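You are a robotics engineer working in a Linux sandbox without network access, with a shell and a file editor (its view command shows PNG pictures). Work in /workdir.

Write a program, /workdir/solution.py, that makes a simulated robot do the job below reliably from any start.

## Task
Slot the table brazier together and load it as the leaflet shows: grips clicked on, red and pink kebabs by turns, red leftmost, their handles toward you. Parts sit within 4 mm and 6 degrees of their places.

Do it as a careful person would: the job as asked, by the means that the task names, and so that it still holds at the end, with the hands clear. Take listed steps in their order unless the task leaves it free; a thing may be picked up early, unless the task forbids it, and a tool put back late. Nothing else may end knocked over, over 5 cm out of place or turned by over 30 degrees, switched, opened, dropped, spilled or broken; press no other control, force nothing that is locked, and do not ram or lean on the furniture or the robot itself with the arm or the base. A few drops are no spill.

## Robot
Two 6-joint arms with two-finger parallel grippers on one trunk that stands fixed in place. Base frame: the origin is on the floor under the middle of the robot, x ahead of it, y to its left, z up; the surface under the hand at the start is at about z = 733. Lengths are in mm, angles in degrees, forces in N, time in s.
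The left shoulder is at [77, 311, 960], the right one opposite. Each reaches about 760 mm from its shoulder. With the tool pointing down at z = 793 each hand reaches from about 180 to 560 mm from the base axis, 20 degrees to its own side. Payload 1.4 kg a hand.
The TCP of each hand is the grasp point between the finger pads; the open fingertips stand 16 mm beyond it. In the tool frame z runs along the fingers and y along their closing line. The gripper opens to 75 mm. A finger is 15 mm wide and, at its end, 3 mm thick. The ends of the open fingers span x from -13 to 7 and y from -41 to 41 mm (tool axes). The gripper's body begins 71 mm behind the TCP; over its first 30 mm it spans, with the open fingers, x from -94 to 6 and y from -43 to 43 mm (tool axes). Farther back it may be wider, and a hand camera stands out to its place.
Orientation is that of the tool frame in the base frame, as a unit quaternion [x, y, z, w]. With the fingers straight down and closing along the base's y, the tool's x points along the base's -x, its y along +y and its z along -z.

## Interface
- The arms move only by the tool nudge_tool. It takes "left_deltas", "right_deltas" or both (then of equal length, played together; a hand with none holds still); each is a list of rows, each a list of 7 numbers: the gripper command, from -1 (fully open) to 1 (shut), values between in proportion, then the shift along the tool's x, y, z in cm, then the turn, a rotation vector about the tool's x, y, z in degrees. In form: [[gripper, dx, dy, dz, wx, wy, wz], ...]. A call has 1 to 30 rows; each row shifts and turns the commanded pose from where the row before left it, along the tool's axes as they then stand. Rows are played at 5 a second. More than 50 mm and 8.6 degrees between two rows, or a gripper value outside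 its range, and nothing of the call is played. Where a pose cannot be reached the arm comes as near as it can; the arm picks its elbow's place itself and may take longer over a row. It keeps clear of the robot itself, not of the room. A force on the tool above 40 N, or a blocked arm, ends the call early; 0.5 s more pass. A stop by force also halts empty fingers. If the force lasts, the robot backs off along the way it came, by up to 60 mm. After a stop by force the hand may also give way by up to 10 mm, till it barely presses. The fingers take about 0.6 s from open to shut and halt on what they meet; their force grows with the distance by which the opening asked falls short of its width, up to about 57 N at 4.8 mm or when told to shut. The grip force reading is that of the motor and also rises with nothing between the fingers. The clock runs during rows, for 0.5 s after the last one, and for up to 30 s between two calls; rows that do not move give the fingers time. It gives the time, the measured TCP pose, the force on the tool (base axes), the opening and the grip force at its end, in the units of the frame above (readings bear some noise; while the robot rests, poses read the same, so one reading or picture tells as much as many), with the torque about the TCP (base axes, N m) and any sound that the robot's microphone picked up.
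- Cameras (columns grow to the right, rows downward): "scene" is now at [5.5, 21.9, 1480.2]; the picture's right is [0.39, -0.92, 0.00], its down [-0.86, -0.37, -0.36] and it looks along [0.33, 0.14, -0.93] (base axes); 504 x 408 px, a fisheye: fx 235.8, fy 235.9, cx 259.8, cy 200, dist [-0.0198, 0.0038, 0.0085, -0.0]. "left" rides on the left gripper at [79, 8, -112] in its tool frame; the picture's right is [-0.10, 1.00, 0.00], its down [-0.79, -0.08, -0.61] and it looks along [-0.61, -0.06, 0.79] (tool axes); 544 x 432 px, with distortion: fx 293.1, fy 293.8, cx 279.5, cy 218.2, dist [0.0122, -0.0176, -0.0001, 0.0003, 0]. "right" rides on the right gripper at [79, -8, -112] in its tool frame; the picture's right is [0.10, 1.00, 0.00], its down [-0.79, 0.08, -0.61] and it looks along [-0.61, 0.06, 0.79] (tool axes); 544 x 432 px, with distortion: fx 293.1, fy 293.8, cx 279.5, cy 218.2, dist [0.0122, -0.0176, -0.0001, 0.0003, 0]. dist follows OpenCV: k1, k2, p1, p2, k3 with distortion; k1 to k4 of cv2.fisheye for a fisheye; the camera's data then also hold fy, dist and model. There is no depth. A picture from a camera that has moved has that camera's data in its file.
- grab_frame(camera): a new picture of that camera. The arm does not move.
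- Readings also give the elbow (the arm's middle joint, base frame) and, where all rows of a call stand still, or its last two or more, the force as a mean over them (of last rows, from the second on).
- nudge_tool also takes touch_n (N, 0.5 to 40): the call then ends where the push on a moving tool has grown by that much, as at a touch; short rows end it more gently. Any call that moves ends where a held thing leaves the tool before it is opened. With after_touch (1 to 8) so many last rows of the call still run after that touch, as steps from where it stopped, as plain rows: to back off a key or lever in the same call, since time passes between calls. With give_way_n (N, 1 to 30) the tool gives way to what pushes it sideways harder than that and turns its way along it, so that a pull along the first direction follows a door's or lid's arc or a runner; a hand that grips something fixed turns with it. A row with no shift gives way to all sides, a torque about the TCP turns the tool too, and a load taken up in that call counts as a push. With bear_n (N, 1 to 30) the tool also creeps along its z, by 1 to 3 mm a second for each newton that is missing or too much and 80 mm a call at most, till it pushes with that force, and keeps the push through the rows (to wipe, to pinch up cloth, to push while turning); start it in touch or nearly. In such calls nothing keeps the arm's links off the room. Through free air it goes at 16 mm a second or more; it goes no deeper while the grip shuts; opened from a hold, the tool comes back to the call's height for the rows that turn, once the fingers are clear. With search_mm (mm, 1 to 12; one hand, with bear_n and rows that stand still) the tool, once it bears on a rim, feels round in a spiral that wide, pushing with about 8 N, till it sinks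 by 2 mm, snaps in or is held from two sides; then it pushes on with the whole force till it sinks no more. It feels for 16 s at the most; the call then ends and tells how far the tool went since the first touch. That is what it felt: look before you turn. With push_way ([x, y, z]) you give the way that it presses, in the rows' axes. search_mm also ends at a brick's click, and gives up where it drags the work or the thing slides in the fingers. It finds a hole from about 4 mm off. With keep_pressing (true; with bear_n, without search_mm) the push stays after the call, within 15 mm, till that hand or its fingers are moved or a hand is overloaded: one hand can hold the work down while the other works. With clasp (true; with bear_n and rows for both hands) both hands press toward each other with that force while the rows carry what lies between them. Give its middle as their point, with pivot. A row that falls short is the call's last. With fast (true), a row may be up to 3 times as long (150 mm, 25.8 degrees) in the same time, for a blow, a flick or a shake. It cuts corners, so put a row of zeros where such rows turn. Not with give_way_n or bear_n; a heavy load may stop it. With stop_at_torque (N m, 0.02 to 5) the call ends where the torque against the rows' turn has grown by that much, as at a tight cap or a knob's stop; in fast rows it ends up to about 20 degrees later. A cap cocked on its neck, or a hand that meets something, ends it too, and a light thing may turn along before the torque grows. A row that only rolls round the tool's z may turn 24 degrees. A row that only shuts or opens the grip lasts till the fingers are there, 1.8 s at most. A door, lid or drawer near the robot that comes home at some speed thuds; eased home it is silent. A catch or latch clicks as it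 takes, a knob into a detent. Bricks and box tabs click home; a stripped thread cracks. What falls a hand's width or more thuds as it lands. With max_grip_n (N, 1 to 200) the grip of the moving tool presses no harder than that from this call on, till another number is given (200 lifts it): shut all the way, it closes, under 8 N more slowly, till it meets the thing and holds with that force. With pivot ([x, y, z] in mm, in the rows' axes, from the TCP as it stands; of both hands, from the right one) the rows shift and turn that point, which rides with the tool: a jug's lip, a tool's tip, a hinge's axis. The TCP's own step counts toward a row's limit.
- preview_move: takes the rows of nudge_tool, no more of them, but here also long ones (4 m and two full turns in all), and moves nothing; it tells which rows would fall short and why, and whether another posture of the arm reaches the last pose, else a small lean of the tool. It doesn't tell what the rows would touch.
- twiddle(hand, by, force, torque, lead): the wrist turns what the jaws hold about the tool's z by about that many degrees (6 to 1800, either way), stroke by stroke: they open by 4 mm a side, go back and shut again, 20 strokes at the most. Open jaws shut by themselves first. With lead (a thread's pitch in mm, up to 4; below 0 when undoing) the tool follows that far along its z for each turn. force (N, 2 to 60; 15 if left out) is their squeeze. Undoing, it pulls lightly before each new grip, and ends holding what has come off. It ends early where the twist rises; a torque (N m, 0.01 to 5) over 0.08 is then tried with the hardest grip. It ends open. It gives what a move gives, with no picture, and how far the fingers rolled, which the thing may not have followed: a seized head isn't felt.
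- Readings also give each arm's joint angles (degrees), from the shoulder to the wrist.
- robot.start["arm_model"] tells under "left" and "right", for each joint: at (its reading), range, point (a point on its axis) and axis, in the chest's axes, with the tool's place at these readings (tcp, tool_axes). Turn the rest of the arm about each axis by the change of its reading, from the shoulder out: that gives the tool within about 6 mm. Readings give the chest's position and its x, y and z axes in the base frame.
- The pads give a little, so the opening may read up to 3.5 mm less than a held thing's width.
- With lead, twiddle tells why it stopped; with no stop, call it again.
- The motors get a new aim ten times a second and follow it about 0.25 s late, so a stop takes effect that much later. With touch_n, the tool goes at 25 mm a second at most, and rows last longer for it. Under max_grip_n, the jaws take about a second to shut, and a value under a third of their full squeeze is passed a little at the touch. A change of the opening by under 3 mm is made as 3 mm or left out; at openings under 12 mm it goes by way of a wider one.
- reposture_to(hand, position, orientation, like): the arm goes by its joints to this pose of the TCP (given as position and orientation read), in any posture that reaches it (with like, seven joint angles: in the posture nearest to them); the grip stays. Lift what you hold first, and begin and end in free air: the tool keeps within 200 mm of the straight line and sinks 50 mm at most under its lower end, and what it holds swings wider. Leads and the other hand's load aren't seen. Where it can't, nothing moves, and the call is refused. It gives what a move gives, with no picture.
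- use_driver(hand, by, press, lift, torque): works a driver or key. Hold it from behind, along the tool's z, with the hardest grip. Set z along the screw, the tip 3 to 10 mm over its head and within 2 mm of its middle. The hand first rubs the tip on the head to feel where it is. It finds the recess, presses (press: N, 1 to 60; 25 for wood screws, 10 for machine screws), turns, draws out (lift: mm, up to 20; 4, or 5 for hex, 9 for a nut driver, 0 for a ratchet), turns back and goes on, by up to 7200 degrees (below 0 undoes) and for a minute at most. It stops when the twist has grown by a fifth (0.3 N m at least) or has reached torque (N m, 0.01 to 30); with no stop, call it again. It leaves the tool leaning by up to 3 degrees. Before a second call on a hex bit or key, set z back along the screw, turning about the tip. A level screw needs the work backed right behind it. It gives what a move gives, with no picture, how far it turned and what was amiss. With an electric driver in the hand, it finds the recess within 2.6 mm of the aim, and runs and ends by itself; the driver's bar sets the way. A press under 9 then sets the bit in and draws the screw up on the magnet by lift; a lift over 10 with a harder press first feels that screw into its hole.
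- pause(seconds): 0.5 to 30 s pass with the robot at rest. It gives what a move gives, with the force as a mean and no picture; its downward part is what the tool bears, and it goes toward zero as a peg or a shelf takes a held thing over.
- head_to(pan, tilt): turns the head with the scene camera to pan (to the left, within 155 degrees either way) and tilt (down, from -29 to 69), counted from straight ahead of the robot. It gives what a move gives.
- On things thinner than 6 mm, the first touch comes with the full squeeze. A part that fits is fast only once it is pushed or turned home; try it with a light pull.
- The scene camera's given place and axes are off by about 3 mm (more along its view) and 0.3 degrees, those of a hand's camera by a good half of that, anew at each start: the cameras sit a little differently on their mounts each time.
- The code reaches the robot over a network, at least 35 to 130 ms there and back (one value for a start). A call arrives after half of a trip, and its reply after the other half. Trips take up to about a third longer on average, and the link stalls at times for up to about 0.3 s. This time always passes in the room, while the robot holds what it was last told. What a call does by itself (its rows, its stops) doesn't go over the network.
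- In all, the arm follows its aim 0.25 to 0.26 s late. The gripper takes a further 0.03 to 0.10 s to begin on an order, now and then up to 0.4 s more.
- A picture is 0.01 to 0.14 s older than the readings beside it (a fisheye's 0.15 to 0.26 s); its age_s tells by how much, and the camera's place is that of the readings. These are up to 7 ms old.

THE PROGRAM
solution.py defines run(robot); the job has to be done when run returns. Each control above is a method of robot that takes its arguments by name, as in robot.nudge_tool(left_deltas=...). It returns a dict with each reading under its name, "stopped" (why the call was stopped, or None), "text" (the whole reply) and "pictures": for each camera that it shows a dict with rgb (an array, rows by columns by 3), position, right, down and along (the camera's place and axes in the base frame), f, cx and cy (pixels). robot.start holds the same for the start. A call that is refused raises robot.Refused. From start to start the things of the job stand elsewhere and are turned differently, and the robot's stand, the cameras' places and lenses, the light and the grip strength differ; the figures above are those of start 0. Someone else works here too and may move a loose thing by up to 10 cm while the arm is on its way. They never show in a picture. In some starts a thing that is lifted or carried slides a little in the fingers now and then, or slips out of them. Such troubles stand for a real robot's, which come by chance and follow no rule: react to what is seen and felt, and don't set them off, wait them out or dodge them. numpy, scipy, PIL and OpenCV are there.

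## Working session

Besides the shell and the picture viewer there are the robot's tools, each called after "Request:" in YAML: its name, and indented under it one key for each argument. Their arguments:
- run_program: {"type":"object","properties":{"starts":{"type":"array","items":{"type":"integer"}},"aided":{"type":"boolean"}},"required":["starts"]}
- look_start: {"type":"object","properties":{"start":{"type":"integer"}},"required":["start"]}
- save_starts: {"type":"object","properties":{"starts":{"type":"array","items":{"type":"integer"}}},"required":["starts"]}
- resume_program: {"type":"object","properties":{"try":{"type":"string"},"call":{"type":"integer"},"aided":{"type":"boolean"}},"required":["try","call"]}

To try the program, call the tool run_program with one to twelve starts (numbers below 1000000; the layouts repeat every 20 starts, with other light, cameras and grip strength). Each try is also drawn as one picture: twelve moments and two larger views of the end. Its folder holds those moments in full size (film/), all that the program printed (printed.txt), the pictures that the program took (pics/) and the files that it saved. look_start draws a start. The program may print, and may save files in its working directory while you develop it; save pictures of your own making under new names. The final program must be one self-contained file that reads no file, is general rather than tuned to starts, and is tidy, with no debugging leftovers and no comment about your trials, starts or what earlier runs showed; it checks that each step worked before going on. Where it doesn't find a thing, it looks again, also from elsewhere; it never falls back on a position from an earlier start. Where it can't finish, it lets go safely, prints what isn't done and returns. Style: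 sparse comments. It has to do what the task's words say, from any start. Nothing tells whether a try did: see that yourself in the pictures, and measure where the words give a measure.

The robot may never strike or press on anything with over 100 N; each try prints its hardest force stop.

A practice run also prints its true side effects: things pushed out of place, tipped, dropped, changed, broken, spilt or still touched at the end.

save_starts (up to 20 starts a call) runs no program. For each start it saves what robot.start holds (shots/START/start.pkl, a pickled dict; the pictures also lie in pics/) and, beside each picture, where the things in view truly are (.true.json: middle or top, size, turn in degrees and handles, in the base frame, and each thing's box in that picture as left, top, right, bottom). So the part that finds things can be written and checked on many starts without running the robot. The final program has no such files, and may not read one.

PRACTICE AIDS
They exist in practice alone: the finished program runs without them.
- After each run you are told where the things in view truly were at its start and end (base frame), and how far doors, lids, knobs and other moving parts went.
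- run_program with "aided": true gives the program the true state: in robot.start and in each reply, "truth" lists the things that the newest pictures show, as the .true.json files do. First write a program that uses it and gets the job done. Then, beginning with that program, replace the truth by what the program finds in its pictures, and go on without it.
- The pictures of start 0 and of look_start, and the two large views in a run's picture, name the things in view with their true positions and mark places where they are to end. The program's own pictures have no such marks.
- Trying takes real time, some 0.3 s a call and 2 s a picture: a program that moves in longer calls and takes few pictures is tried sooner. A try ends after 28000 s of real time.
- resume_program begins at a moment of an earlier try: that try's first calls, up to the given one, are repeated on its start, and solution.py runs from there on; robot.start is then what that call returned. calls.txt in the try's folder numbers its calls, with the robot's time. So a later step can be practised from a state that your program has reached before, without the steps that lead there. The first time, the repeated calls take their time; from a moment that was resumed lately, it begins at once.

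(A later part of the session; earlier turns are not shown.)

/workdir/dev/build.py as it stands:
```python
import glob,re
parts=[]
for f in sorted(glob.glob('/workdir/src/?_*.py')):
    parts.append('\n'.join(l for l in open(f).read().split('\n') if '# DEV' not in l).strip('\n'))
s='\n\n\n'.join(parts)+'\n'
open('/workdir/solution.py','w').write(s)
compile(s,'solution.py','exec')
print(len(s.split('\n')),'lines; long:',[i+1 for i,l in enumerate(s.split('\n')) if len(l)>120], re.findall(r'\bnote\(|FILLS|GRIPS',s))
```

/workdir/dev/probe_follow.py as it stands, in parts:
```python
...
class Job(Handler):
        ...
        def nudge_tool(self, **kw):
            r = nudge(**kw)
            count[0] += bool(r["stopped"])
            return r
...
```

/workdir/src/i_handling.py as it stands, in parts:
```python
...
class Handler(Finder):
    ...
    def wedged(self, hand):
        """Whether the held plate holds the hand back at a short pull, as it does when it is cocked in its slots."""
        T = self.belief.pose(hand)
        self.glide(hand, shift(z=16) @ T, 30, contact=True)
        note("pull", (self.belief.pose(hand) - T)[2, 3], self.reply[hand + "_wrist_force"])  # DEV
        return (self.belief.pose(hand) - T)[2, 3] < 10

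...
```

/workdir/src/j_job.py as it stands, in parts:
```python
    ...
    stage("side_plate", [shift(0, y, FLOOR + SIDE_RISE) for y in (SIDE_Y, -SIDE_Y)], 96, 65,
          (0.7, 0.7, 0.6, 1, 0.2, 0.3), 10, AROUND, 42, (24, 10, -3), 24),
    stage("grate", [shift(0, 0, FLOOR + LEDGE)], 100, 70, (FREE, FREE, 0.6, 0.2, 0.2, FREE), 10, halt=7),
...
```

Request:
resume_program:
  try: "136_start526"
  call: 154
  aided: true

```text
start 526: the program ran to its end; ended at 379 s after 69 calls; force stops 0; side effects: none; picture: runs/144_start526/film.png
truly, at the start (base frame, mm): brazier base middle [488.0, 82.0, 747.0], turned -91.0 degrees; brazier end plate middle [500.0, 430.0, 801.0], turned -90.0 degrees; notched side plate middle [390.0, 430.0, 776.0], turned -90.0 degrees; brazier end plate middle [601.0, 370.0, 750.0], turned 76.0 degrees; notched side plate middle [445.0, 430.0, 776.0], turned -90.0 degrees; coal grate middle [287.0, 454.0, 749.0], turned -91.0 degrees; charcoal briquette middle [279.0, 224.0, 749.0], turned -100.0 degrees; charcoal briquette middle [249.0, 109.0, 749.0], turned -126.0 degrees; lamb cube kebab middle [448.0, -150.0, 751.0], turned -91.0 degrees; minced kebab middle [447.0, -244.0, 751.0], turned -91.0 degrees; lamb cube kebab middle [448.0, -197.0, 751.0], turned -91.0 degrees; minced kebab middle [445.0, -385.0, 751.0], turned -91.0 degrees; lamb cube kebab middle [445.0, -338.0, 751.0], turned -91.0 degrees; minced kebab middle [446.0, -291.0, 751.0], turned -91.0 degrees; wooden carrying grip middle [291.0, -44.0, 739.0], turned -136.0 degrees; wooden carrying grip middle [217.0, -283.0, 739.0], turned -33.0 degrees
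truly, at the end (base frame, mm): brazier base middle [474.0, 75.0, 747.0], turned -86.0 degrees; brazier end plate middle [466.0, 197.0, 803.0], turned -176.0 degrees; notched side plate middle [410.0, 71.0, 808.0], turned 94.0 degrees; brazier end plate middle [483.0, -47.0, 803.0], turned 4.0 degrees; notched side plate middle [539.0, 80.0, 808.0], turned 94.0 degrees; coal grate middle [287.0, 454.0, 749.0], turned -91.0 degrees; charcoal briquette middle [279.0, 224.0, 749.0], turned -100.0 degrees; charcoal briquette middle [249.0, 109.0, 749.0], turned -126.0 degrees; lamb cube kebab middle [448.0, -150.0, 751.0], turned -91.0 degrees; minced kebab middle [447.0, -244.0, 751.0], turned -91.0 degrees; lamb cube kebab middle [448.0, -197.0, 751.0], turned -91.0 degrees; minced kebab middle [445.0, -385.0, 751.0], turned -91.0 degrees; lamb cube kebab middle [445.0, -338.0, 751.0], turned -91.0 degrees; minced kebab middle [446.0, -291.0, 751.0], turned -91.0 degrees; wooden carrying grip middle [291.0, -44.0, 739.0], turned -136.0 degrees; wooden carrying grip middle [217.0, -283.0, 739.0], turned -33.0 degrees
setback: side_plate2 does not go in
```

```bash
cd /workdir && for r in 142 143 144; do echo == $r; python3 dev/lg.py $r | grep -v "^  \(swung\|fit\|blind\|halt\)" | tail -32; done
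```

```text
== 142
CK 154 S1 clock 281 t=0 M104
  put side_plate2 left ('side_plate', 1) [2.4 inf]
  OFFSET side_plate2
  mouth [0.9 -0.9 73.3 -0.1 -0.2 0.1] [0.2 0.3 0.2 0.1 0.1 0.1]
  dip (0, 0) [-0.1 0.3 53.2 -0.2 0.2 0. ] [-0.3 -0. -1.9]
  down [-6. 1.9 26.2 0.3 2.5 -0.4] [-1.3 -4. 15.8]
  pull 19.376036285737655 [2.9, -0.8, -4.6]
  mouth [3.4 -1.8 75.3 -0.4 -2.3 0.1] [0.2 0.3 0.2 0.1 0.1 0.1]
  dip (0, 0) [-0.9 0.4 53.4 -0.2 0. -0.1] [-0.3 -0.9 -1.6]
  down [-2.5 0.7 26. -0.1 1. 0.1] [-0.6 -1.7 15.9]
  pull 16.03608259677992 [-0.9, 1.3, -5.6]
  mouth [0.5 0.1 75.4 -0.2 -0.8 -0. ] [0.2 0.3 0.2 0.1 0.1 0.1]
  dip (0, 0) [-0.1 -0.2 56.7 0.1 -0.1 0.1] [0.4 -0.1 1.7]
  down [-0.5 0.7 25.8 -0.3 0.1 -0.1] [-0.8 -0.4 15.8]
  pull 16.869128794757444 [-0.6, 0.0, -7.1]
  !! f_motion.Setback: side_plate2 does not go in carry_on:34 carry_on:326 put:40 put:372
CK 206 S1 clock 355 t=101 M160
  put side_plate2 left ('side_plate', 1) [2.4 inf]
  mouth [-0.8 0.5 72.1 0.1 -0.1 0.1] [0.3 0.2 0.2 0.1 0.1 0.1]
  dip (0, 0) [0.5 0.4 56. -0. -0.2 -0.1] [-0.2 0.4 1.1]
  down [0.1 0.3 -0.9 0.1 0.1 0.1] [-0.2 0.2 2.1]
  placed [0.1 0.1 -0.9 -1.1 0.1 0.1]
CK 228 S2 clock 384 t=136 M166
CK 228 end t=136 M166
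== 143
CK 154 S1 clock 281 t=0 M104
  put side_plate2 left ('side_plate', 1) [2.4 inf]
  OFFSET side_plate2
  mouth [1.2 -1.1 73.2 -0.1 -0.5 -0. ] [0.2 0.3 0.2 0.1 0.1 0.1]
  dip (0, 0) [-0. -0.1 54.8 -0.1 0.2 0.1] [0.2 0.2 -0.2]
  down [-4.4 2. 25.9 0.3 1.7 -0.2] [-1.5 -3.1 15.7]
  pull 16.174820342871953 [0.2, 0.8, -6.5]
  mouth [1.6 -2.1 72.2 -0.4 -1.8 0.1] [0.3 0.3 0.3 0.1 0.2 0.1]
  dip (0, 0) [-0.2 -0.6 55.3 0.1 -0.1 0.1] [0.8 -0.2 0.3]
  down [0.4 0.6 25. -0.1 -0.1 0.2] [-0.6 0.4 15. ]
  pull 15.383825818059904 [0.9, -0.3, -6.4]
  mouth [-0.8 -1. 72.3 -0.3 -0.2 -0. ] [0.2 0.2 0.2 0.1 0.1 0.1]
  dip (0, 0) [0. 0.2 54. 0.3 0.1 0.1] [0.1 0.2 -1. ]
  down [1.1 0.7 25.2 -0.5 -0.1 0.1] [-1.1 1.1 15.2]
  pull 16.056832580122773 [11.3, -2.6, -4.5]
  !! f_motion.Setback: side_plate2 does not go in carry_on:34 carry_on:326 put:40 put:372
CK 197 S1 clock 346 t=92 M161
  put side_plate2 left ('side_plate', 1) [2.4 inf]
  mouth [0.9 0.9 72.9 0.2 -0.2 0.3] [0.2 0.2 0.2 0.1 0.1 0.1]
  dip (0, 0) [-0.6 1.2 53.5 -0. -0.1 -0.2] [-0.9 -0.7 -1.4]
  doubt {'left'} 0.71 0.77 False 0.25 [0.1 0. -0. 0. 0.1 0.1]
  doubt {'left'} 0.71 0.79 True 1.0 [0.1 0.2 -0.3 0.2 0.1 0.2]
  down [0.6 0.2 -1.1 0.1 -0. -0.1] [-0.1 0.6 1.9]
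  placed [-0.6 0.1 -0.8 -1. 0.1 0. ]
CK 221 S2 clock 378 t=137 M168
CK 221 end t=137 M168
== 144
CK 154 S1 clock 281 t=0 M104
  put side_plate2 left ('side_plate', 1) [2.4 inf]
  OFFSET side_plate2
  mouth [0.1 -0.8 72.9 0.1 -0.1 0. ] [0.2 0.3 0.2 0.1 0.1 0.1]
  dip (0, 0) [-0.1 -0.1 55.7 -0.2 0.1 -0.1] [0.1 0.1 0.7]
  down [-3.5 1.4 25.9 -0.1 1.6 -0.1] [-1.1 -2.2 15.8]
  pull 16.973288244063497 [7.0, -2.3, -5.3]
  mouth [1.2 -0.8 72.4 -0.2 -1.6 -0. ] [0.3 0.3 0.4 0.1 0.2 0.1]
  dip (0, 0) [-0.7 -0.1 54.8 -0.1 0.2 0. ] [0.3 -0.5 -0.2]
  down [0.3 0.5 25.2 -0.2 -0. 0.2] [-0.6 0.4 15.2]
  pull 16.37596552079731 [0.4, -0.6, -8.0]
  mouth [-0.9 -0.2 73.5 -0. 0.2 -0.2] [0.2 0.2 0.2 0.1 0.1 0.1]
  dip (0, 0) [-0.2 0.2 53.5 0.2 0. -0.1] [0.1 -0.2 -1.5]
  down [0.2 0.4 24.9 -0.4 -0. 0.1] [-0.7 0.2 14.9]
  pull 15.059662571629929 [1.5, -0.6, -6.1]
  !! f_motion.Setback: side_plate2 does not go in carry_on:34 carry_on:326 put:40 put:372
CK 200 S1 clock 348 t=100 M160
  put side_plate2 left ('side_plate', 1) [2.4 inf]
  mouth [-0.6 0.8 74.1 0.2 0.2 -0. ] [0.2 0.2 0.2 0.1 0.1 0.1]
  dip (0, 0) [-0.3 0.4 54.7 0. -0.1 -0. ] [-0.2 -0.3 -0.3]
  down [0.3 0.2 -1.1 -0.2 -0.1 -0. ] [-0.3 0.2 1.9]
  placed [0. 0. -0.8 -1. -0. -0.1]
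CK 223 S2 clock 379 t=140 M167
CK 223 end t=140 M167
```

```bash
cd /workdir && sed -i 's/42, (24, 10, -3), 24),/42, (24, 10, -3), 21),/' src/j_job.py && cat > solution.py <<'E'
import numpy as np
from scipy.spatial.transform import Rotation
def show(tag, r):
    if "left_position" in r: print(tag, r["left_position"], "F", r["left_wrist_force"], r["left_grip_width"], r.get("stopped"))
    else: print("    ", *["%s %s/%s" % (np.round(t["centre"]).tolist(), t["yaw"], t["tilt"]) for t in r.get("truth") or [] if "plate" in t["name"] or "base" in t["name"]])
def run(robot):
    show("start", robot.start)
    R = Rotation.from_quat(robot.start["left_orientation"]).as_matrix()
    for g, dz in ((1, 3.0), (1, -1.3), (0.41, 0)):
        r = robot.nudge_tool(left_deltas=[[g, *map(float, R.T @ (0, 0, dz / 4)), 0, 0, 0]] * 4 + [[g, 0, 0, 0, 0, 0, 0]])
        show(dz, r)
        show("scene", robot.grab_frame(camera="scene"))
E
```

```text
(no output)
```

Request:
resume_program:
  try: "135_start526"
  call: 183
  aided: true

```text
start 526: the program ran to its end; ended at 342 s after 6 calls; force stops 0; side effects: none; picture: runs/145_start526/film.png
truly, at the start (base frame, mm): brazier base middle [488.0, 82.0, 747.0], turned -91.0 degrees; brazier end plate middle [500.0, 430.0, 801.0], turned -90.0 degrees; notched side plate middle [390.0, 430.0, 776.0], turned -90.0 degrees; brazier end plate middle [601.0, 370.0, 750.0], turned 76.0 degrees; notched side plate middle [445.0, 430.0, 776.0], turned -90.0 degrees; coal grate middle [287.0, 454.0, 749.0], turned -91.0 degrees; charcoal briquette middle [279.0, 224.0, 749.0], turned -100.0 degrees; charcoal briquette middle [249.0, 109.0, 749.0], turned -126.0 degrees; lamb cube kebab middle [448.0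, -150.0, 751.0], turned -91.0 degrees; minced kebab middle [447.0, -244.0, 751.0], turned -91.0 degrees; lamb cube kebab middle [448.0, -197.0, 751.0], turned -91.0 degrees; minced kebab middle [445.0, -385.0, 751.0], turned -91.0 degrees; lamb cube kebab middle [445.0, -338.0, 751.0], turned -91.0 degrees; minced kebab middle [446.0, -291.0, 751.0], turned -91.0 degrees; wooden carrying grip middle [291.0, -44.0, 739.0], turned -136.0 degrees; wooden carrying grip middle [217.0, -283.0, 739.0], turned -33.0 degrees
truly, at the end (base frame, mm): brazier base middle [475.0, 76.0, 747.0], turned -86.0 degrees; brazier end plate middle [467.0, 198.0, 804.0], turned -176.0 degrees; notched side plate middle [410.0, 72.0, 808.0], turned 94.0 degrees; notched side plate middle [539.0, 81.0, 808.0], turned 94.0 degrees; coal grate middle [287.0, 454.0, 749.0], turned -91.0 degrees; charcoal briquette middle [279.0, 224.0, 749.0], turned -100.0 degrees; charcoal briquette middle [249.0, 109.0, 749.0], turned -126.0 degrees; lamb cube kebab middle [448.0, -150.0, 751.0], turned -91.0 degrees; minced kebab middle [447.0, -244.0, 751.0], turned -91.0 degrees; lamb cube kebab middle [448.0, -197.0, 751.0], turned -91.0 degrees; wooden carrying grip middle [291.0, -44.0, 739.0], turned -136.0 degrees; wooden carrying grip middle [217.0, -283.0, 739.0], turned -33.0 degrees; leaflet middle [752.0, 22.0, 866.0], turned -91.0 degrees; enamel kebab tray middle [446.0, -268.0, 739.0], turned -91.0 degrees
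start [537.6, 107.2, 865.0] F [-0.8, 1.0, 9.4] 2.7 None
3.0 [539.8, 110.8, 872.1] F [-14.5, -0.2, -19.2] 2.7 None
     [475.0, 76.0, 747.0] -86.0/0 [467.0, 196.0, 806.0] -176.0/2 [410.0, 70.0, 809.0] 94.0/1 [540.0, 78.0, 829.0] 94.0/5
-1.3 [540.2, 111.4, 868.3] F [10.3, -3.5, -1.5] 2.7 None
     [475.0, 76.0, 747.0] -86.0/0 [467.0, 197.0, 804.0] -176.0/1 [410.0, 71.0, 809.0] 94.0/0 [540.0, 79.0, 828.0] 94.0/4
0 [539.9, 110.7, 867.1] F [1.2, -0.2, 0.2] 21.8 None
     [475.0, 76.0, 747.0] -86.0/0 [467.0, 198.0, 804.0] -176.0/0 [410.0, 72.0, 808.0] 94.0/0 [539.0, 81.0, 808.0] 94.0/0
```

```bash
cd /workdir && sed -i 's/return (self.belief.pose(hand) - T)\[2, 3\] < 10/return (self.belief.pose(hand) - T)[2, 3] < 11/' src/i_handling.py && python3 dev/build.py && diff bak/solution_ctx28.py solution.py; cp solution.py bak/solution_ctx28b.py; grep -nE "open\(|import |truth|DEV" solution.py
```

```text
3038 lines; long: [] []
2359a2360,2365
>     def wedged(self, hand):
>         """Whether the held plate holds the hand back at a short pull, as it does when it is cocked in its slots."""
>         T = self.belief.pose(hand)
>         self.glide(hand, shift(z=16) @ T, 30, contact=True)
>         return (self.belief.pose(hand) - T)[2, 3] < 11
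> 
2420a2427,2429
>             if stage.kind == "side_plate" and short < stage.halt and self.wedged(hand):
>                 # Pulled any harder it would lift the brazier; let go, it rights itself.
>                 break
2463c2472
<           (0.7, 0.7, 0.6, 1, 0.2, 0.3), 10, AROUND, 42, (24, 10, -3), 18),
---
>           (0.7, 0.7, 0.6, 1, 0.2, 0.3), 10, AROUND, 42, (24, 10, -3), 21),
3024c3033
<             print("squeezed too hard and likely spoilt: " + ", ".join(sorted(self.dented)))
---
>             print("squeezed hard and perhaps dented: " + ", ".join(sorted(self.dented)))
2:import contextlib
3:import copy
4:import functools
5:import itertools
6:from types import SimpleNamespace
8:import cv2
9:import numpy as np
10:from scipy.sparse import coo_matrix
11:from scipy.sparse.csgraph import dijkstra
12:from scipy.spatial import ConvexHull
13:from scipy.spatial.transform import Rotation
2892:    def reopen(self):
2916:        self.reopen()
2924:        self.reopen()
```

Request:
run_program:
  starts: [528,529,530,531,532,533,534,535,536,537,538,546]

```text
start 528: the program ran to its end; ended at 930 s after 542 calls; force stops 0; side effects: none; picture: runs/146_start528/film.png
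truly, at the start (base frame, mm): brazier base middle [519.0, 0.0, 747.0], turned -78.0 degrees; brazier end plate middle [550.0, 330.0, 801.0], turned -90.0 degrees; notched side plate middle [440.0, 330.0, 776.0], turned -90.0 degrees; brazier end plate middle [668.0, 365.0, 745.0], turned -57.0 degrees; notched side plate middle [495.0, 330.0, 776.0], turned -90.0 degrees; coal grate middle [346.0, 384.0, 749.0], turned -87.0 degrees; charcoal briquette middle [328.0, 198.0, 749.0], turned 99.0 degrees; charcoal briquette middle [316.0, 22.0, 749.0], turned 86.0 degrees; lamb cube kebab middle [535.0, -266.0, 751.0], turned -100.0 degrees; minced kebab middle [519.0, -358.0, 751.0], turned -100.0 degrees; lamb cube kebab middle [527.0, -312.0, 751.0], turned -100.0 degrees; minced kebab middle [496.0, -497.0, 751.0], turned -100.0 degrees; lamb cube kebab middle [503.0, -451.0, 751.0], turned -100.0 degrees; minced kebab middle [511.0, -405.0, 751.0], turned -100.0 degrees; wooden carrying grip middle [304.0, -88.0, 739.0], turned -142.0 degrees; wooden carrying grip middle [278.0, -228.0, 739.0], turned 148.0 degrees
truly, at the end (base frame, mm): brazier base middle [484.0, -1.0, 747.0], turned -79.0 degrees; brazier end plate middle [461.0, 119.0, 803.0], turned -169.0 degrees; notched side plate middle [420.0, -14.0, 808.0], turned 101.0 degrees; brazier end plate middle [507.0, -121.0, 803.0], turned 11.0 degrees; notched side plate middle [548.0, 11.0, 808.0], turned 101.0 degrees; coal grate middle [483.0, -2.0, 791.0], turned -79.0 degrees; charcoal briquette middle [497.0, -67.0, 795.0], turned 101.0 degrees; charcoal briquette middle [471.0, 65.0, 795.0], turned 101.0 degrees; lamb cube kebab middle [461.0, -64.0, 839.0], turned -79.0 degrees; minced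 kebab middle [452.0, -26.0, 839.0], turned -79.0 degrees; lamb cube kebab middle [431.0, 85.0, 839.0], turned -79.0 degrees; minced kebab middle [469.0, -102.0, 839.0], turned -79.0 degrees; lamb cube kebab middle [446.0, 11.0, 839.0], turned -79.0 degrees; minced kebab middle [440.0, 47.0, 839.0], turned -79.0 degrees; wooden carrying grip middle [461.0, 119.0, 863.0], turned 11.0 degrees; wooden carrying grip middle [507.0, -121.0, 863.0], turned 11.0 degrees
setback: lost sight of briquette2
the brazier is assembled and loaded

start 529: the program ran to its end; ended at 1440 s after 786 calls; force stops 0; side effects: none; picture: runs/146_start529/film.png
truly, at the start (base frame, mm): brazier base middle [524.0, 94.0, 747.0], turned 172.0 degrees; brazier end plate middle [550.0, 380.0, 801.0], turned -90.0 degrees; notched side plate middle [440.0, 380.0, 776.0], turned -90.0 degrees; brazier end plate middle [701.0, 368.0, 744.0], turned -15.0 degrees; notched side plate middle [495.0, 380.0, 776.0], turned -90.0 degrees; coal grate middle [313.0, 384.0, 749.0], turned -87.0 degrees; charcoal briquette middle [302.0, 96.0, 749.0], turned -4.0 degrees; charcoal briquette middle [398.0, -73.0, 749.0], turned -175.0 degrees; lamb cube kebab middle [500.0, -198.0, 751.0], turned -88.0 degrees; minced kebab middle [503.0, -292.0, 751.0], turned -88.0 degrees; lamb cube kebab middle [501.0, -245.0, 751.0], turned -88.0 degrees; minced kebab middle [507.0, -433.0, 751.0], turned -88.0 degrees; lamb cube kebab middle [506.0, -386.0, 751.0], turned -88.0 degrees; minced kebab middle [504.0, -339.0, 751.0], turned -88.0 degrees; wooden carrying grip middle [293.0, -184.0, 739.0], turned 33.0 degrees; wooden carrying grip middle [311.0, -321.0, 739.0], turned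 110.0 degrees
truly, at the end (base frame, mm): brazier base middle [496.0, 47.0, 747.0], turned -80.0 degrees; brazier end plate middle [476.0, 167.0, 803.0], turned -170.0 degrees; notched side plate middle [433.0, 36.0, 809.0], turned 100.0 degrees; brazier end plate middle [517.0, -73.0, 804.0], turned 10.0 degrees; notched side plate middle [561.0, 58.0, 809.0], turned 100.0 degrees; coal grate middle [495.0, 47.0, 791.0], turned -81.0 degrees; charcoal briquette middle [505.0, -19.0, 794.0], turned -81.0 degrees; charcoal briquette middle [485.0, 114.0, 795.0], turned -81.0 degrees; lamb cube kebab middle [471.0, -16.0, 839.0], turned 99.0 degrees; minced kebab middle [463.0, 22.0, 839.0], turned -80.0 degrees; lamb cube kebab middle [447.0, 135.0, 839.0], turned -81.0 degrees; minced kebab middle [453.0, 98.0, 839.0], turned -80.0 degrees; lamb cube kebab middle [460.0, 60.0, 839.0], turned -81.0 degrees; minced kebab middle [479.0, -53.0, 839.0], turned -80.0 degrees; wooden carrying grip middle [476.0, 167.0, 863.0], turned -170.0 degrees; wooden carrying grip middle [517.0, -72.0, 863.0], turned 10.0 degrees
setback: red_kebab2 has slipped out of the fingers
setback: red_kebab3 has slipped out of the fingers
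setback: no way to take the red_kebab to its place
setback: no way to take the red_kebab to its place
setback: no way to take the red_kebab to its place
setback: missed red_kebab3
setback: missed red_kebab3
setback: missed red_kebab3
setback: no way to take the red_kebab to its place
the brazier is assembled and loaded

start 530: the program ran to its end; ended at 935 s after 518 calls; force stops 0; side effects: none; picture: runs/146_start530/film.png
truly, at the start (base frame, mm): brazier base middle [439.0, 113.0, 747.0], turned -93.0 degrees; brazier end plate middle [500.0, 430.0, 801.0], turned -90.0 degrees; notched side plate middle [390.0, 430.0, 776.0], turned -90.0 degrees; brazier end plate middle [652.0, 435.0, 795.0], turned 22.0 degrees; notched side plate middle [445.0, 430.0, 776.0], turned -90.0 degrees; coal grate middle [259.0, 447.0, 749.0], turned -89.0 degrees; charcoal briquette middle [264.0, 214.0, 749.0], turned -97.0 degrees; charcoal briquette middle [273.0, 75.0, 749.0], turned 124.0 degrees; lamb cube kebab middle [468.0, -134.0, 751.0], turned -96.0 degrees; minced kebab middle [459.0, -227.0, 751.0], turned -96.0 degrees; lamb cube kebab middle [463.0, -180.0, 751.0], turned -96.0 degrees; minced kebab middle [444.0, -367.0, 751.0], turned -96.0 degrees; lamb cube kebab middle [449.0, -321.0, 751.0], turned -96.0 degrees; minced kebab middle [454.0, -274.0, 751.0], turned -96.0 degrees; wooden carrying grip middle [269.0, -36.0, 739.0], turned -177.0 degrees; wooden carrying grip middle [249.0, -221.0, 739.0], turned 25.0 degrees
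truly, at the end (base frame, mm): brazier base middle [467.0, 85.0, 747.0], turned -89.0 degrees; brazier end plate middle [464.0, 207.0, 803.0], turned -179.0 degrees; notched side plate middle [402.0, 83.0, 808.0], turned 91.0 degrees; brazier end plate middle [470.0, -37.0, 803.0], turned 1.0 degrees; notched side plate middle [532.0, 87.0, 808.0], turned -89.0 degrees; coal grate middle [467.0, 86.0, 791.0], turned -89.0 degrees; charcoal briquette middle [468.0, 17.0, 795.0], turned -88.0 degrees; charcoal briquette middle [464.0, 153.0, 795.0], turned 91.0 degrees; lamb cube kebab middle [431.0, 180.0, 839.0], turned -88.0 degrees; minced kebab middle [433.0, 66.0, 839.0], turned -89.0 degrees; lamb cube kebab middle [431.0, 103.0, 839.0], turned -89.0 degrees; minced kebab middle [436.0, -11.0, 839.0], turned -89.0 degrees; lamb cube kebab middle [433.0, 27.0, 839.0], turned -89.0 degrees; minced kebab middle [432.0, 140.0, 839.0], turned -88.0 degrees; wooden carrying grip middle [464.0, 207.0, 863.0], turned -179.0 degrees; wooden carrying grip middle [470.0, -37.0, 863.0], turned 1.0 degrees
setback: lost sight of base
the brazier is assembled and loaded

start 531: the program ran to its end; ended at 1021 s after 590 calls; force stops 0; side effects: none; picture: runs/146_start531/film.png
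truly, at the start (base frame, mm): brazier base middle [528.0, 110.0, 747.0], turned -85.0 degrees; brazier end plate middle [550.0, 430.0, 801.0], turned -90.0 degrees; notched side plate middle [440.0, 430.0, 776.0], turned -90.0 degrees; brazier end plate middle [721.0, 449.0, 744.0], turned -101.0 degrees; notched side plate middle [495.0, 430.0, 776.0], turned -90.0 degrees; coal grate middle [322.0, 449.0, 749.0], turned -92.0 degrees; charcoal briquette middle [309.0, 240.0, 749.0], turned 96.0 degrees; charcoal briquette middle [371.0, 222.0, 749.0], turned -87.0 degrees; lamb cube kebab middle [520.0, -137.0, 751.0], turned -87.0 degrees; minced kebab middle [525.0, -231.0, 751.0], turned -87.0 degrees; lamb cube kebab middle [523.0, -184.0, 751.0], turned -87.0 degrees; minced kebab middle [534.0, -371.0, 751.0], turned -87.0 degrees; lamb cube kebab middle [531.0, -324.0, 751.0], turned -87.0 degrees; minced kebab middle [528.0, -278.0, 751.0], turned -87.0 degrees; wooden carrying grip middle [340.0, -25.0, 739.0], turned -153.0 degrees; wooden carrying grip middle [323.0, -174.0, 746.0], turned -101.0 degrees
truly, at the end (base frame, mm): brazier base middle [499.0, 85.0, 747.0], turned -81.0 degrees; brazier end plate middle [480.0, 206.0, 803.0], turned 9.0 degrees; notched side plate middle [435.0, 75.0, 808.0], turned 99.0 degrees; brazier end plate middle [518.0, -35.0, 803.0], turned -171.0 degrees; notched side plate middle [563.0, 95.0, 808.0], turned 99.0 degrees; coal grate middle [498.0, 86.0, 791.0], turned -81.0 degrees; charcoal briquette middle [509.0, 19.0, 795.0], turned 99.0 degrees; charcoal briquette middle [487.0, 152.0, 795.0], turned -81.0 degrees; lamb cube kebab middle [452.0, 174.0, 839.0], turned -81.0 degrees; minced kebab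 middle [480.0, -13.0, 839.0], turned -82.0 degrees; lamb cube kebab middle [461.0, 99.0, 839.0], turned -81.0 degrees; minced kebab middle [456.0, 137.0, 839.0], turned -81.0 degrees; lamb cube kebab middle [473.0, 24.0, 839.0], turned -81.0 degrees; minced kebab middle [467.0, 62.0, 839.0], turned -81.0 degrees; wooden carrying grip middle [518.0, -35.0, 863.0], turned 9.0 degrees; wooden carrying grip middle [480.0, 206.0, 863.0], turned 9.0 degrees
setback: lost sight of pink_kebab2
the brazier is assembled and loaded

start 532: the program ran to its end; ended at 1060 s after 588 calls; force stops 0; side effects: none; picture: runs/146_start532/film.png
truly, at the start (base frame, mm): brazier base middle [473.0, -1.0, 747.0], turned 86.0 degrees; brazier end plate middle [500.0, 330.0, 801.0], turned -90.0 degrees; notched side plate middle [390.0, 330.0, 776.0], turned -90.0 degrees; brazier end plate middle [668.0, 298.0, 744.0], turned 88.0 degrees; notched side plate middle [445.0, 330.0, 776.0], turned -90.0 degrees; coal grate middle [284.0, 351.0, 749.0], turned -91.0 degrees; charcoal briquette middle [241.0, 88.0, 749.0], turned 134.0 degrees; charcoal briquette middle [268.0, -118.0, 749.0], turned -50.0 degrees; lamb cube kebab middle [441.0, -228.0, 751.0], turned -87.0 degrees; minced kebab middle [446.0, -322.0, 751.0], turned -87.0 degrees; lamb cube kebab middle [444.0, -275.0, 751.0], turned -87.0 degrees; minced kebab middle [455.0, -462.0, 751.0], turned -87.0 degrees; lamb cube kebab middle [452.0, -415.0, 751.0], turned -87.0 degrees; minced kebab middle [449.0, -368.0, 751.0], turned -87.0 degrees; wooden carrying grip middle [230.0, -224.0, 739.0], turned -77.0 degrees; wooden carrying grip middle [239.0, -435.0, 739.0], turned 37.0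 degrees
truly, at the end (base frame, mm): brazier base middle [418.0, 28.0, 747.0], turned 91.0 degrees; brazier end plate middle [417.0, 150.0, 803.0], turned -179.0 degrees; notched side plate middle [353.0, 27.0, 808.0], turned 91.0 degrees; brazier end plate middle [419.0, -94.0, 804.0], turned 1.0 degrees; notched side plate middle [483.0, 29.0, 808.0], turned 91.0 degrees; coal grate middle [418.0, 29.0, 791.0], turned -89.0 degrees; charcoal briquette middle [420.0, -41.0, 795.0], turned -89.0 degrees; charcoal briquette middle [417.0, 96.0, 795.0], turned -89.0 degrees; lamb cube kebab middle [383.0, -29.0, 839.0], turned -89.0 degrees; minced kebab middle [383.0, 85.0, 839.0], turned -89.0 degrees; lamb cube kebab middle [383.0, 46.0, 839.0], turned -89.0 degrees; minced kebab middle [385.0, -67.0, 839.0], turned -89.0 degrees; lamb cube kebab middle [382.0, 123.0, 839.0], turned -89.0 degrees; minced kebab middle [384.0, 9.0, 839.0], turned -89.0 degrees; wooden carrying grip middle [417.0, 149.0, 863.0], turned -179.0 degrees; wooden carrying grip middle [419.0, -93.0, 863.0], turned -179.0 degrees
the brazier is assembled and loaded

start 533: the program ran to its end; ended at 1013 s after 601 calls; force stops 0; side effects: none; picture: runs/146_start533/film.png
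truly, at the start (base frame, mm): brazier base middle [493.0, 85.0, 747.0], turned -91.0 degrees; brazier end plate middle [484.0, 408.0, 801.0], turned 87.0 degrees; notched side plate middle [390.0, 430.0, 776.0], turned -90.0 degrees; brazier end plate middle [690.0, 451.0, 744.0], turned -127.0 degrees; notched side plate middle [445.0, 430.0, 776.0], turned -90.0 degrees; coal grate middle [263.0, 472.0, 749.0], turned -86.0 degrees; charcoal briquette middle [304.0, 218.0, 749.0], turned -64.0 degrees; charcoal briquette middle [312.0, -7.0, 749.0], turned 77.0 degrees; lamb cube kebab middle [471.0, -147.0, 751.0], turned -84.0 degrees; minced kebab middle [481.0, -240.0, 751.0], turned -84.0 degrees; lamb cube kebab middle [476.0, -193.0, 751.0], turned -84.0 degrees; minced kebab middle [495.0, -381.0, 751.0], turned -84.0 degrees; lamb cube kebab middle [490.0, -334.0, 751.0], turned -84.0 degrees; minced kebab middle [485.0, -287.0, 751.0], turned -84.0 degrees; wooden carrying grip middle [231.0, -12.0, 739.0], turned 81.0 degrees; wooden carrying grip middle [278.0, -148.0, 746.0], turned -64.0 degrees
truly, at the end (base frame, mm): brazier base middle [479.0, 72.0, 747.0], turned -91.0 degrees; brazier end plate middle [483.0, 194.0, 803.0], turned -1.0 degrees; notched side plate middle [415.0, 74.0, 809.0], turned 89.0 degrees; brazier end plate middle [476.0, -49.0, 804.0], turned -1.0 degrees; notched side plate middle [544.0, 71.0, 809.0], turned 89.0 degrees; coal grate middle [480.0, 73.0, 791.0], turned -91.0 degrees; charcoal briquette middle [478.0, 5.0, 794.0], turned -91.0 degrees; charcoal briquette middle [482.0, 139.0, 795.0], turned 88.0 degrees; lamb cube kebab middle [446.0, 168.0, 839.0], turned -91.0 degrees; minced kebab middle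 [443.0, -21.0, 839.0], turned -91.0 degrees; lamb cube kebab middle [443.0, 17.0, 839.0], turned -91.0 degrees; minced kebab middle [444.0, 131.0, 839.0], turned -91.0 degrees; lamb cube kebab middle [446.0, 92.0, 839.0], turned -91.0 degrees; minced kebab middle [445.0, 54.0, 839.0], turned -91.0 degrees; wooden carrying grip middle [476.0, -48.0, 863.0], turned 179.0 degrees; wooden carrying grip middle [483.0, 194.0, 863.0], turned -1.0 degrees
the brazier is assembled and loaded

start 534: the program ran to its end; ended at 959 s after 540 calls; force stops 0; side effects: none; picture: runs/146_start534/film.png
truly, at the start (base frame, mm): brazier base middle [507.0, 111.0, 747.0], turned -87.0 degrees; brazier end plate middle [550.0, 430.0, 801.0], turned -90.0 degrees; notched side plate middle [440.0, 430.0, 776.0], turned -90.0 degrees; brazier end plate middle [605.0, 430.0, 801.0], turned -90.0 degrees; notched side plate middle [495.0, 430.0, 776.0], turned -90.0 degrees; coal grate middle [337.0, 404.0, 749.0], turned -88.0 degrees; charcoal briquette middle [317.0, 172.0, 749.0], turned 111.0 degrees; charcoal briquette middle [330.0, -14.0, 749.0], turned 30.0 degrees; lamb cube kebab middle [495.0, -148.0, 751.0], turned -92.0 degrees; minced kebab middle [492.0, -242.0, 751.0], turned -92.0 degrees; lamb cube kebab middle [493.0, -195.0, 751.0], turned -92.0 degrees; minced kebab middle [488.0, -383.0, 751.0], turned -92.0 degrees; lamb cube kebab middle [489.0, -336.0, 751.0], turned -92.0 degrees; minced kebab middle [491.0, -289.0, 751.0], turned -92.0 degrees; wooden carrying grip middle [304.0, -167.0, 739.0], turned 66.0 degrees; wooden carrying grip middle [281.0, -275.0, 746.0], turned -63.0 degrees
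truly, at the end (base frame, mm): brazier base middle [499.0, 89.0, 747.0], turned -82.0 degrees; brazier end plate middle [483.0, 210.0, 803.0], turned 8.0 degrees; notched side plate middle [435.0, 80.0, 808.0], turned 98.0 degrees; brazier end plate middle [516.0, -31.0, 803.0], turned -172.0 degrees; notched side plate middle [564.0, 99.0, 808.0], turned 98.0 degrees; coal grate middle [499.0, 90.0, 791.0], turned -82.0 degrees; charcoal briquette middle [490.0, 156.0, 795.0], turned 98.0 degrees; charcoal briquette middle [509.0, 23.0, 795.0], turned -82.0 degrees; lamb cube kebab middle [450.0, 179.0, 839.0], turned -82.0 degrees; minced kebab middle [458.0, 141.0, 839.0], turned -82.0 degrees; lamb cube kebab middle [461.0, 103.0, 839.0], turned -82.0 degrees; minced kebab middle [468.0, 66.0, 839.0], turned -82.0 degrees; lamb cube kebab middle [471.0, 27.0, 839.0], turned -82.0 degrees; minced kebab middle [477.0, -10.0, 839.0], turned -82.0 degrees; wooden carrying grip middle [516.0, -31.0, 863.0], turned -172.0 degrees; wooden carrying grip middle [483.0, 210.0, 863.0], turned 8.0 degrees
setback: end_plate2 has slipped out of the fingers
the brazier is assembled and loaded

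start 535: the program ran to its end; ended at 1096 s after 621 calls; force stops 0; side effects: none; picture: runs/146_start535/film.png
truly, at the start (base frame, mm): brazier base middle [516.0, 77.0, 747.0], turned -172.0 degrees; brazier end plate middle [550.0, 380.0, 801.0], turned -90.0 degrees; notched side plate middle [440.0, 380.0, 776.0], turned -90.0 degrees; brazier end plate middle [681.0, 407.0, 744.0], turned -63.0 degrees; notched side plate middle [495.0, 380.0, 776.0], turned -90.0 degrees; coal grate middle [327.0, 332.0, 749.0], turned 90.0 degrees; charcoal briquette middle [292.0, 134.0, 749.0], turned 95.0 degrees; charcoal briquette middle [303.0, -223.0, 749.0], turned 88.0 degrees; lamb cube kebab middle [487.0, -159.0, 751.0], turned -74.0 degrees; minced kebab middle [513.0, -250.0, 751.0], turned -74.0 degrees; lamb cube kebab middle [500.0, -205.0, 751.0], turned -74.0 degrees; minced kebab middle [551.0, -386.0, 751.0], turned -74.0 degrees; lamb cube kebab middle [539.0, -340.0, 751.0], turned -74.0 degrees; minced kebab middle [526.0, -295.0, 751.0], turned -74.0 degrees; wooden carrying grip middle [285.0, -68.0, 739.0], turned -127.0 degrees; wooden carrying grip middle [264.0, -321.0, 746.0], turned -91.0 degrees
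truly, at the end (base frame, mm): brazier base middle [490.0, 60.0, 747.0], turned -78.0 degrees; brazier end plate middle [465.0, 179.0, 803.0], turned -168.0 degrees; notched side plate middle [427.0, 46.0, 808.0], turned 102.0 degrees; brazier end plate middle [516.0, -59.0, 803.0], turned 12.0 degrees; notched side plate middle [554.0, 74.0, 808.0], turned 102.0 degrees; coal grate middle [490.0, 60.0, 791.0], turned 102.0 degrees; charcoal briquette middle [476.0, 126.0, 795.0], turned 102.0 degrees; charcoal briquette middle [504.0, -6.0, 795.0], turned 102.0 degrees; lamb cube kebab middle [452.0, 71.0, 839.0], turned -78.0 degrees; minced kebab middle [459.0, 33.0, 839.0], turned -78.0 degrees; lamb cube kebab middle [467.0, -3.0, 839.0], turned -78.0 degrees; minced kebab middle [443.0, 108.0, 839.0], turned -77.0 degrees; lamb cube kebab middle [438.0, 146.0, 839.0], turned -78.0 degrees; minced kebab middle [475.0, -40.0, 839.0], turned -78.0 degrees; wooden carrying grip middle [465.0, 179.0, 863.0], turned -168.0 degrees; wooden carrying grip middle [516.0, -59.0, 863.0], turned 12.0 degrees
setback: lost sight of grip2
setback: lost sight of grip2
setback: lost sight of grip2
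setback: lost sight of grip2
setback: lost sight of grip2
setback: lost sight of grip2
the brazier is assembled and loaded

start 536: the program ran to its end; ended at 511 s after 275 calls; force stops 1, the hardest at 40 N; side effects: none; picture: runs/146_start536/film.png
truly, at the start (base frame, mm): brazier base middle [531.0, 50.0, 747.0], turned -94.0 degrees; brazier end plate middle [663.0, 389.0, 749.0], turned 91.0 degrees; notched side plate middle [440.0, 380.0, 776.0], turned -90.0 degrees; brazier end plate middle [620.0, 495.0, 759.0], turned -89.0 degrees; notched side plate middle [495.0, 380.0, 776.0], turned -90.0 degrees; coal grate middle [322.0, 345.0, 749.0], turned -86.0 degrees; charcoal briquette middle [305.0, 74.0, 749.0], turned 28.0 degrees; charcoal briquette middle [359.0, -66.0, 749.0], turned -111.0 degrees; lamb cube kebab middle [493.0, -205.0, 751.0], turned -78.0 degrees; minced kebab middle [512.0, -297.0, 751.0], turned -78.0 degrees; lamb cube kebab middle [503.0, -251.0, 751.0], turned -78.0 degrees; minced kebab middle [540.0, -435.0, 751.0], turned -78.0 degrees; lamb cube kebab middle [531.0, -389.0, 751.0], turned -78.0 degrees; minced kebab middle [521.0, -343.0, 751.0], turned -78.0 degrees; wooden carrying grip middle [280.0, -121.0, 746.0], turned -99.0 degrees; wooden carrying grip middle [291.0, -287.0, 746.0], turned -64.0 degrees
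truly, at the end (base frame, mm): brazier base middle [488.0, 170.0, 747.0], turned -83.0 degrees; brazier end plate middle [503.0, 48.0, 803.0], turned 7.0 degrees; notched side plate middle [424.0, 162.0, 808.0], turned 97.0 degrees; brazier end plate middle [475.0, 291.0, 803.0], turned 7.0 degrees; notched side plate middle [553.0, 177.0, 808.0], turned 97.0 degrees; coal grate middle [300.0, 470.0, 749.0], turned -92.0 degrees; charcoal briquette middle [305.0, 74.0, 749.0], turned 28.0 degrees; charcoal briquette middle [359.0, -66.0, 749.0], turned -111.0 degrees; lamb cube kebab middle [493.0, -205.0, 751.0], turned -78.0 degrees; minced kebab middle [512.0, -297.0, 751.0], turned -78.0 degrees; lamb cube kebab middle [503.0, -251.0, 751.0], turned -78.0 degrees; minced kebab middle [540.0, -435.0, 751.0], turned -78.0 degrees; lamb cube kebab middle [531.0, -389.0, 751.0], turned -78.0 degrees; minced kebab middle [521.0, -343.0, 751.0], turned -78.0 degrees; wooden carrying grip middle [280.0, -121.0, 746.0], turned -99.0 degrees; wooden carrying grip middle [291.0, -287.0, 746.0], turned -64.0 degrees
setback: the hand met something
setback: the arm fell short
setback: the arm fell short
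setback: the arm fell short
setback: the arm fell short
setback: the arm fell short
setback: the arm fell short
setback: the arm fell short
not done: grate, red_kebab1, red_kebab2, red_kebab3, pink_kebab1, pink_kebab2, pink_kebab3, briquette1, briquette2, grip1, grip2

start 537: the program ran to its end; ended at 1064 s after 599 calls; force stops 0; side effects: none; picture: runs/146_start537/film.png
truly, at the start (base frame, mm): brazier base middle [491.0, 90.0, 747.0], turned -86.0 degrees; brazier end plate middle [586.0, 416.0, 768.0], turned 89.0 degrees; notched side plate middle [390.0, 430.0, 776.0], turned -90.0 degrees; brazier end plate middle [666.0, 442.0, 744.0], turned -91.0 degrees; notched side plate middle [445.0, 430.0, 776.0], turned -90.0 degrees; coal grate middle [283.0, 458.0, 749.0], turned 71.0 degrees; charcoal briquette middle [303.0, 169.0, 749.0], turned 125.0 degrees; charcoal briquette middle [253.0, 55.0, 749.0], turned 5.0 degrees; lamb cube kebab middle [447.0, -130.0, 751.0], turned -90.0 degrees; minced kebab middle [447.0, -224.0, 751.0], turned -90.0 degrees; lamb cube kebab middle [447.0, -177.0, 751.0], turned -90.0 degrees; minced kebab middle [448.0, -365.0, 751.0], turned -90.0 degrees; lamb cube kebab middle [448.0, -318.0, 751.0], turned -90.0 degrees; minced kebab middle [448.0, -271.0, 751.0], turned -90.0 degrees; wooden carrying grip middle [240.0, -21.0, 739.0], turned 140.0 degrees; wooden carrying grip middle [241.0, -164.0, 739.0], turned 149.0 degrees
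truly, at the end (base frame, mm): brazier base middle [475.0, 88.0, 747.0], turned -86.0 degrees; brazier end plate middle [465.0, 209.0, 803.0], turned -176.0 degrees; notched side plate middle [410.0, 82.0, 808.0], turned 94.0 degrees; brazier end plate middle [484.0, -34.0, 803.0], turned -176.0 degrees; notched side plate middle [540.0, 93.0, 808.0], turned 94.0 degrees; coal grate middle [476.0, 87.0, 791.0], turned 95.0 degrees; charcoal briquette middle [469.0, 156.0, 795.0], turned 95.0 degrees; charcoal briquette middle [480.0, 20.0, 795.0], turned -86.0 degrees; lamb cube kebab middle [434.0, 180.0, 839.0], turned -85.0 degrees; minced kebab middle [443.0, 65.0, 839.0], turned -86.0 degrees; lamb cube kebab middle [439.0, 104.0, 839.0], turned -86.0 degrees; minced kebab middle [437.0, 142.0, 839.0], turned -86.0 degrees; lamb cube kebab middle [445.0, 29.0, 839.0], turned -86.0 degrees; minced kebab middle [448.0, -10.0, 839.0], turned -85.0 degrees; wooden carrying grip middle [484.0, -34.0, 863.0], turned 4.0 degrees; wooden carrying grip middle [465.0, 209.0, 863.0], turned 4.0 degrees
setback: no way there
the brazier is assembled and loaded

start 538: the program ran to its end; ended at 673 s after 378 calls; force stops 0; side effects: none; picture: runs/146_start538/film.png
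truly, at the start (base frame, mm): brazier base middle [562.0, 18.0, 747.0], turned -91.0 degrees; brazier end plate middle [600.0, 330.0, 801.0], turned -90.0 degrees; notched side plate middle [490.0, 330.0, 776.0], turned -90.0 degrees; brazier end plate middle [717.0, 358.0, 753.0], turned -88.0 degrees; notched side plate middle [545.0, 330.0, 776.0], turned -90.0 degrees; coal grate middle [369.0, 251.0, 749.0], turned -95.0 degrees; charcoal briquette middle [370.0, 94.0, 749.0], turned 175.0 degrees; charcoal briquette middle [379.0, -13.0, 749.0], turned -48.0 degrees; lamb cube kebab middle [528.0, -222.0, 751.0], turned -95.0 degrees; minced kebab middle [520.0, -316.0, 751.0], turned -95.0 degrees; lamb cube kebab middle [524.0, -269.0, 751.0], turned -95.0 degrees; minced kebab middle [508.0, -457.0, 751.0], turned -95.0 degrees; lamb cube kebab middle [512.0, -410.0, 751.0], turned -95.0 degrees; minced kebab middle [516.0, -363.0, 751.0], turned -95.0 degrees; wooden carrying grip middle [319.0, -190.0, 739.0], turned 95.0 degrees; wooden carrying grip middle [328.0, -313.0, 746.0], turned -76.0 degrees
truly, at the end (base frame, mm): brazier base middle [480.0, 5.0, 747.0], turned -77.0 degrees; brazier end plate middle [452.0, 124.0, 804.0], turned -167.0 degrees; notched side plate middle [416.0, -10.0, 808.0], turned 103.0 degrees; brazier end plate middle [507.0, -114.0, 803.0], turned -167.0 degrees; notched side plate middle [543.0, 19.0, 808.0], turned 103.0 degrees; coal grate middle [367.0, 336.0, 749.0], turned -88.0 degrees; charcoal briquette middle [331.0, 460.0, 751.0], turned 163.0 degrees; charcoal briquette middle [315.0, -13.0, 749.0], turned 91.0 degrees; lamb cube kebab middle [528.0, -222.0, 751.0], turned -95.0 degrees; minced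 kebab middle [520.0, -316.0, 751.0], turned -95.0 degrees; lamb cube kebab middle [524.0, -269.0, 751.0], turned -95.0 degrees; minced kebab middle [508.0, -457.0, 751.0], turned -95.0 degrees; lamb cube kebab middle [512.0, -410.0, 751.0], turned -95.0 degrees; minced kebab middle [516.0, -363.0, 751.0], turned -95.0 degrees; wooden carrying grip middle [319.0, -190.0, 739.0], turned 95.0 degrees; wooden carrying grip middle [328.0, -313.0, 746.0], turned -76.0 degrees
setback: missed grate
setback: missed grate
setback: missed grate
setback: missed grate
setback: missed grate
setback: missed grate
setback: missed grate
setback: missed grate
not done: grate, red_kebab1, red_kebab2, red_kebab3, pink_kebab1, pink_kebab2, pink_kebab3, briquette1, briquette2, grip1, grip2

start 546: the program ran to its end; ended at 931 s after 527 calls; force stops 0; side effects: none; picture: runs/146_start546/film.png
truly, at the start (base frame, mm): brazier base middle [488.0, 82.0, 747.0], turned -91.0 degrees; brazier end plate middle [500.0, 430.0, 801.0], turned -90.0 degrees; notched side plate middle [390.0, 430.0, 776.0], turned -90.0 degrees; brazier end plate middle [601.0, 370.0, 750.0], turned 76.0 degrees; notched side plate middle [445.0, 430.0, 776.0], turned -90.0 degrees; coal grate middle [287.0, 454.0, 749.0], turned -91.0 degrees; charcoal briquette middle [279.0, 224.0, 749.0], turned -100.0 degrees; charcoal briquette middle [249.0, 109.0, 749.0], turned -126.0 degrees; lamb cube kebab middle [448.0, -150.0, 751.0], turned -91.0 degrees; minced kebab middle [447.0, -244.0, 751.0], turned -91.0 degrees; lamb cube kebab middle [448.0, -197.0, 751.0], turned -91.0 degrees; minced kebab middle [445.0, -385.0, 751.0], turned -91.0 degrees; lamb cube kebab middle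 [445.0, -338.0, 751.0], turned -91.0 degrees; minced kebab middle [446.0, -291.0, 751.0], turned -91.0 degrees; wooden carrying grip middle [291.0, -44.0, 739.0], turned -136.0 degrees; wooden carrying grip middle [217.0, -283.0, 739.0], turned -33.0 degrees
truly, at the end (base frame, mm): brazier base middle [467.0, 75.0, 747.0], turned -91.0 degrees; brazier end plate middle [469.0, 197.0, 803.0], turned 179.0 degrees; notched side plate middle [402.0, 77.0, 808.0], turned 89.0 degrees; brazier end plate middle [464.0, -46.0, 803.0], turned -1.0 degrees; notched side plate middle [531.0, 74.0, 808.0], turned 89.0 degrees; coal grate middle [467.0, 76.0, 791.0], turned -91.0 degrees; charcoal briquette middle [469.0, 145.0, 795.0], turned -91.0 degrees; charcoal briquette middle [467.0, 8.0, 795.0], turned -91.0 degrees; lamb cube kebab middle [434.0, 171.0, 839.0], turned -91.0 degrees; minced kebab middle [431.0, -18.0, 839.0], turned -91.0 degrees; lamb cube kebab middle [433.0, 95.0, 839.0], turned -92.0 degrees; minced kebab middle [433.0, 133.0, 839.0], turned -91.0 degrees; lamb cube kebab middle [430.0, 19.0, 839.0], turned -91.0 degrees; minced kebab middle [431.0, 58.0, 839.0], turned -91.0 degrees; wooden carrying grip middle [464.0, -46.0, 863.0], turned 179.0 degrees; wooden carrying grip middle [469.0, 197.0, 863.0], turned 179.0 degrees
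the brazier is assembled and loaded
```

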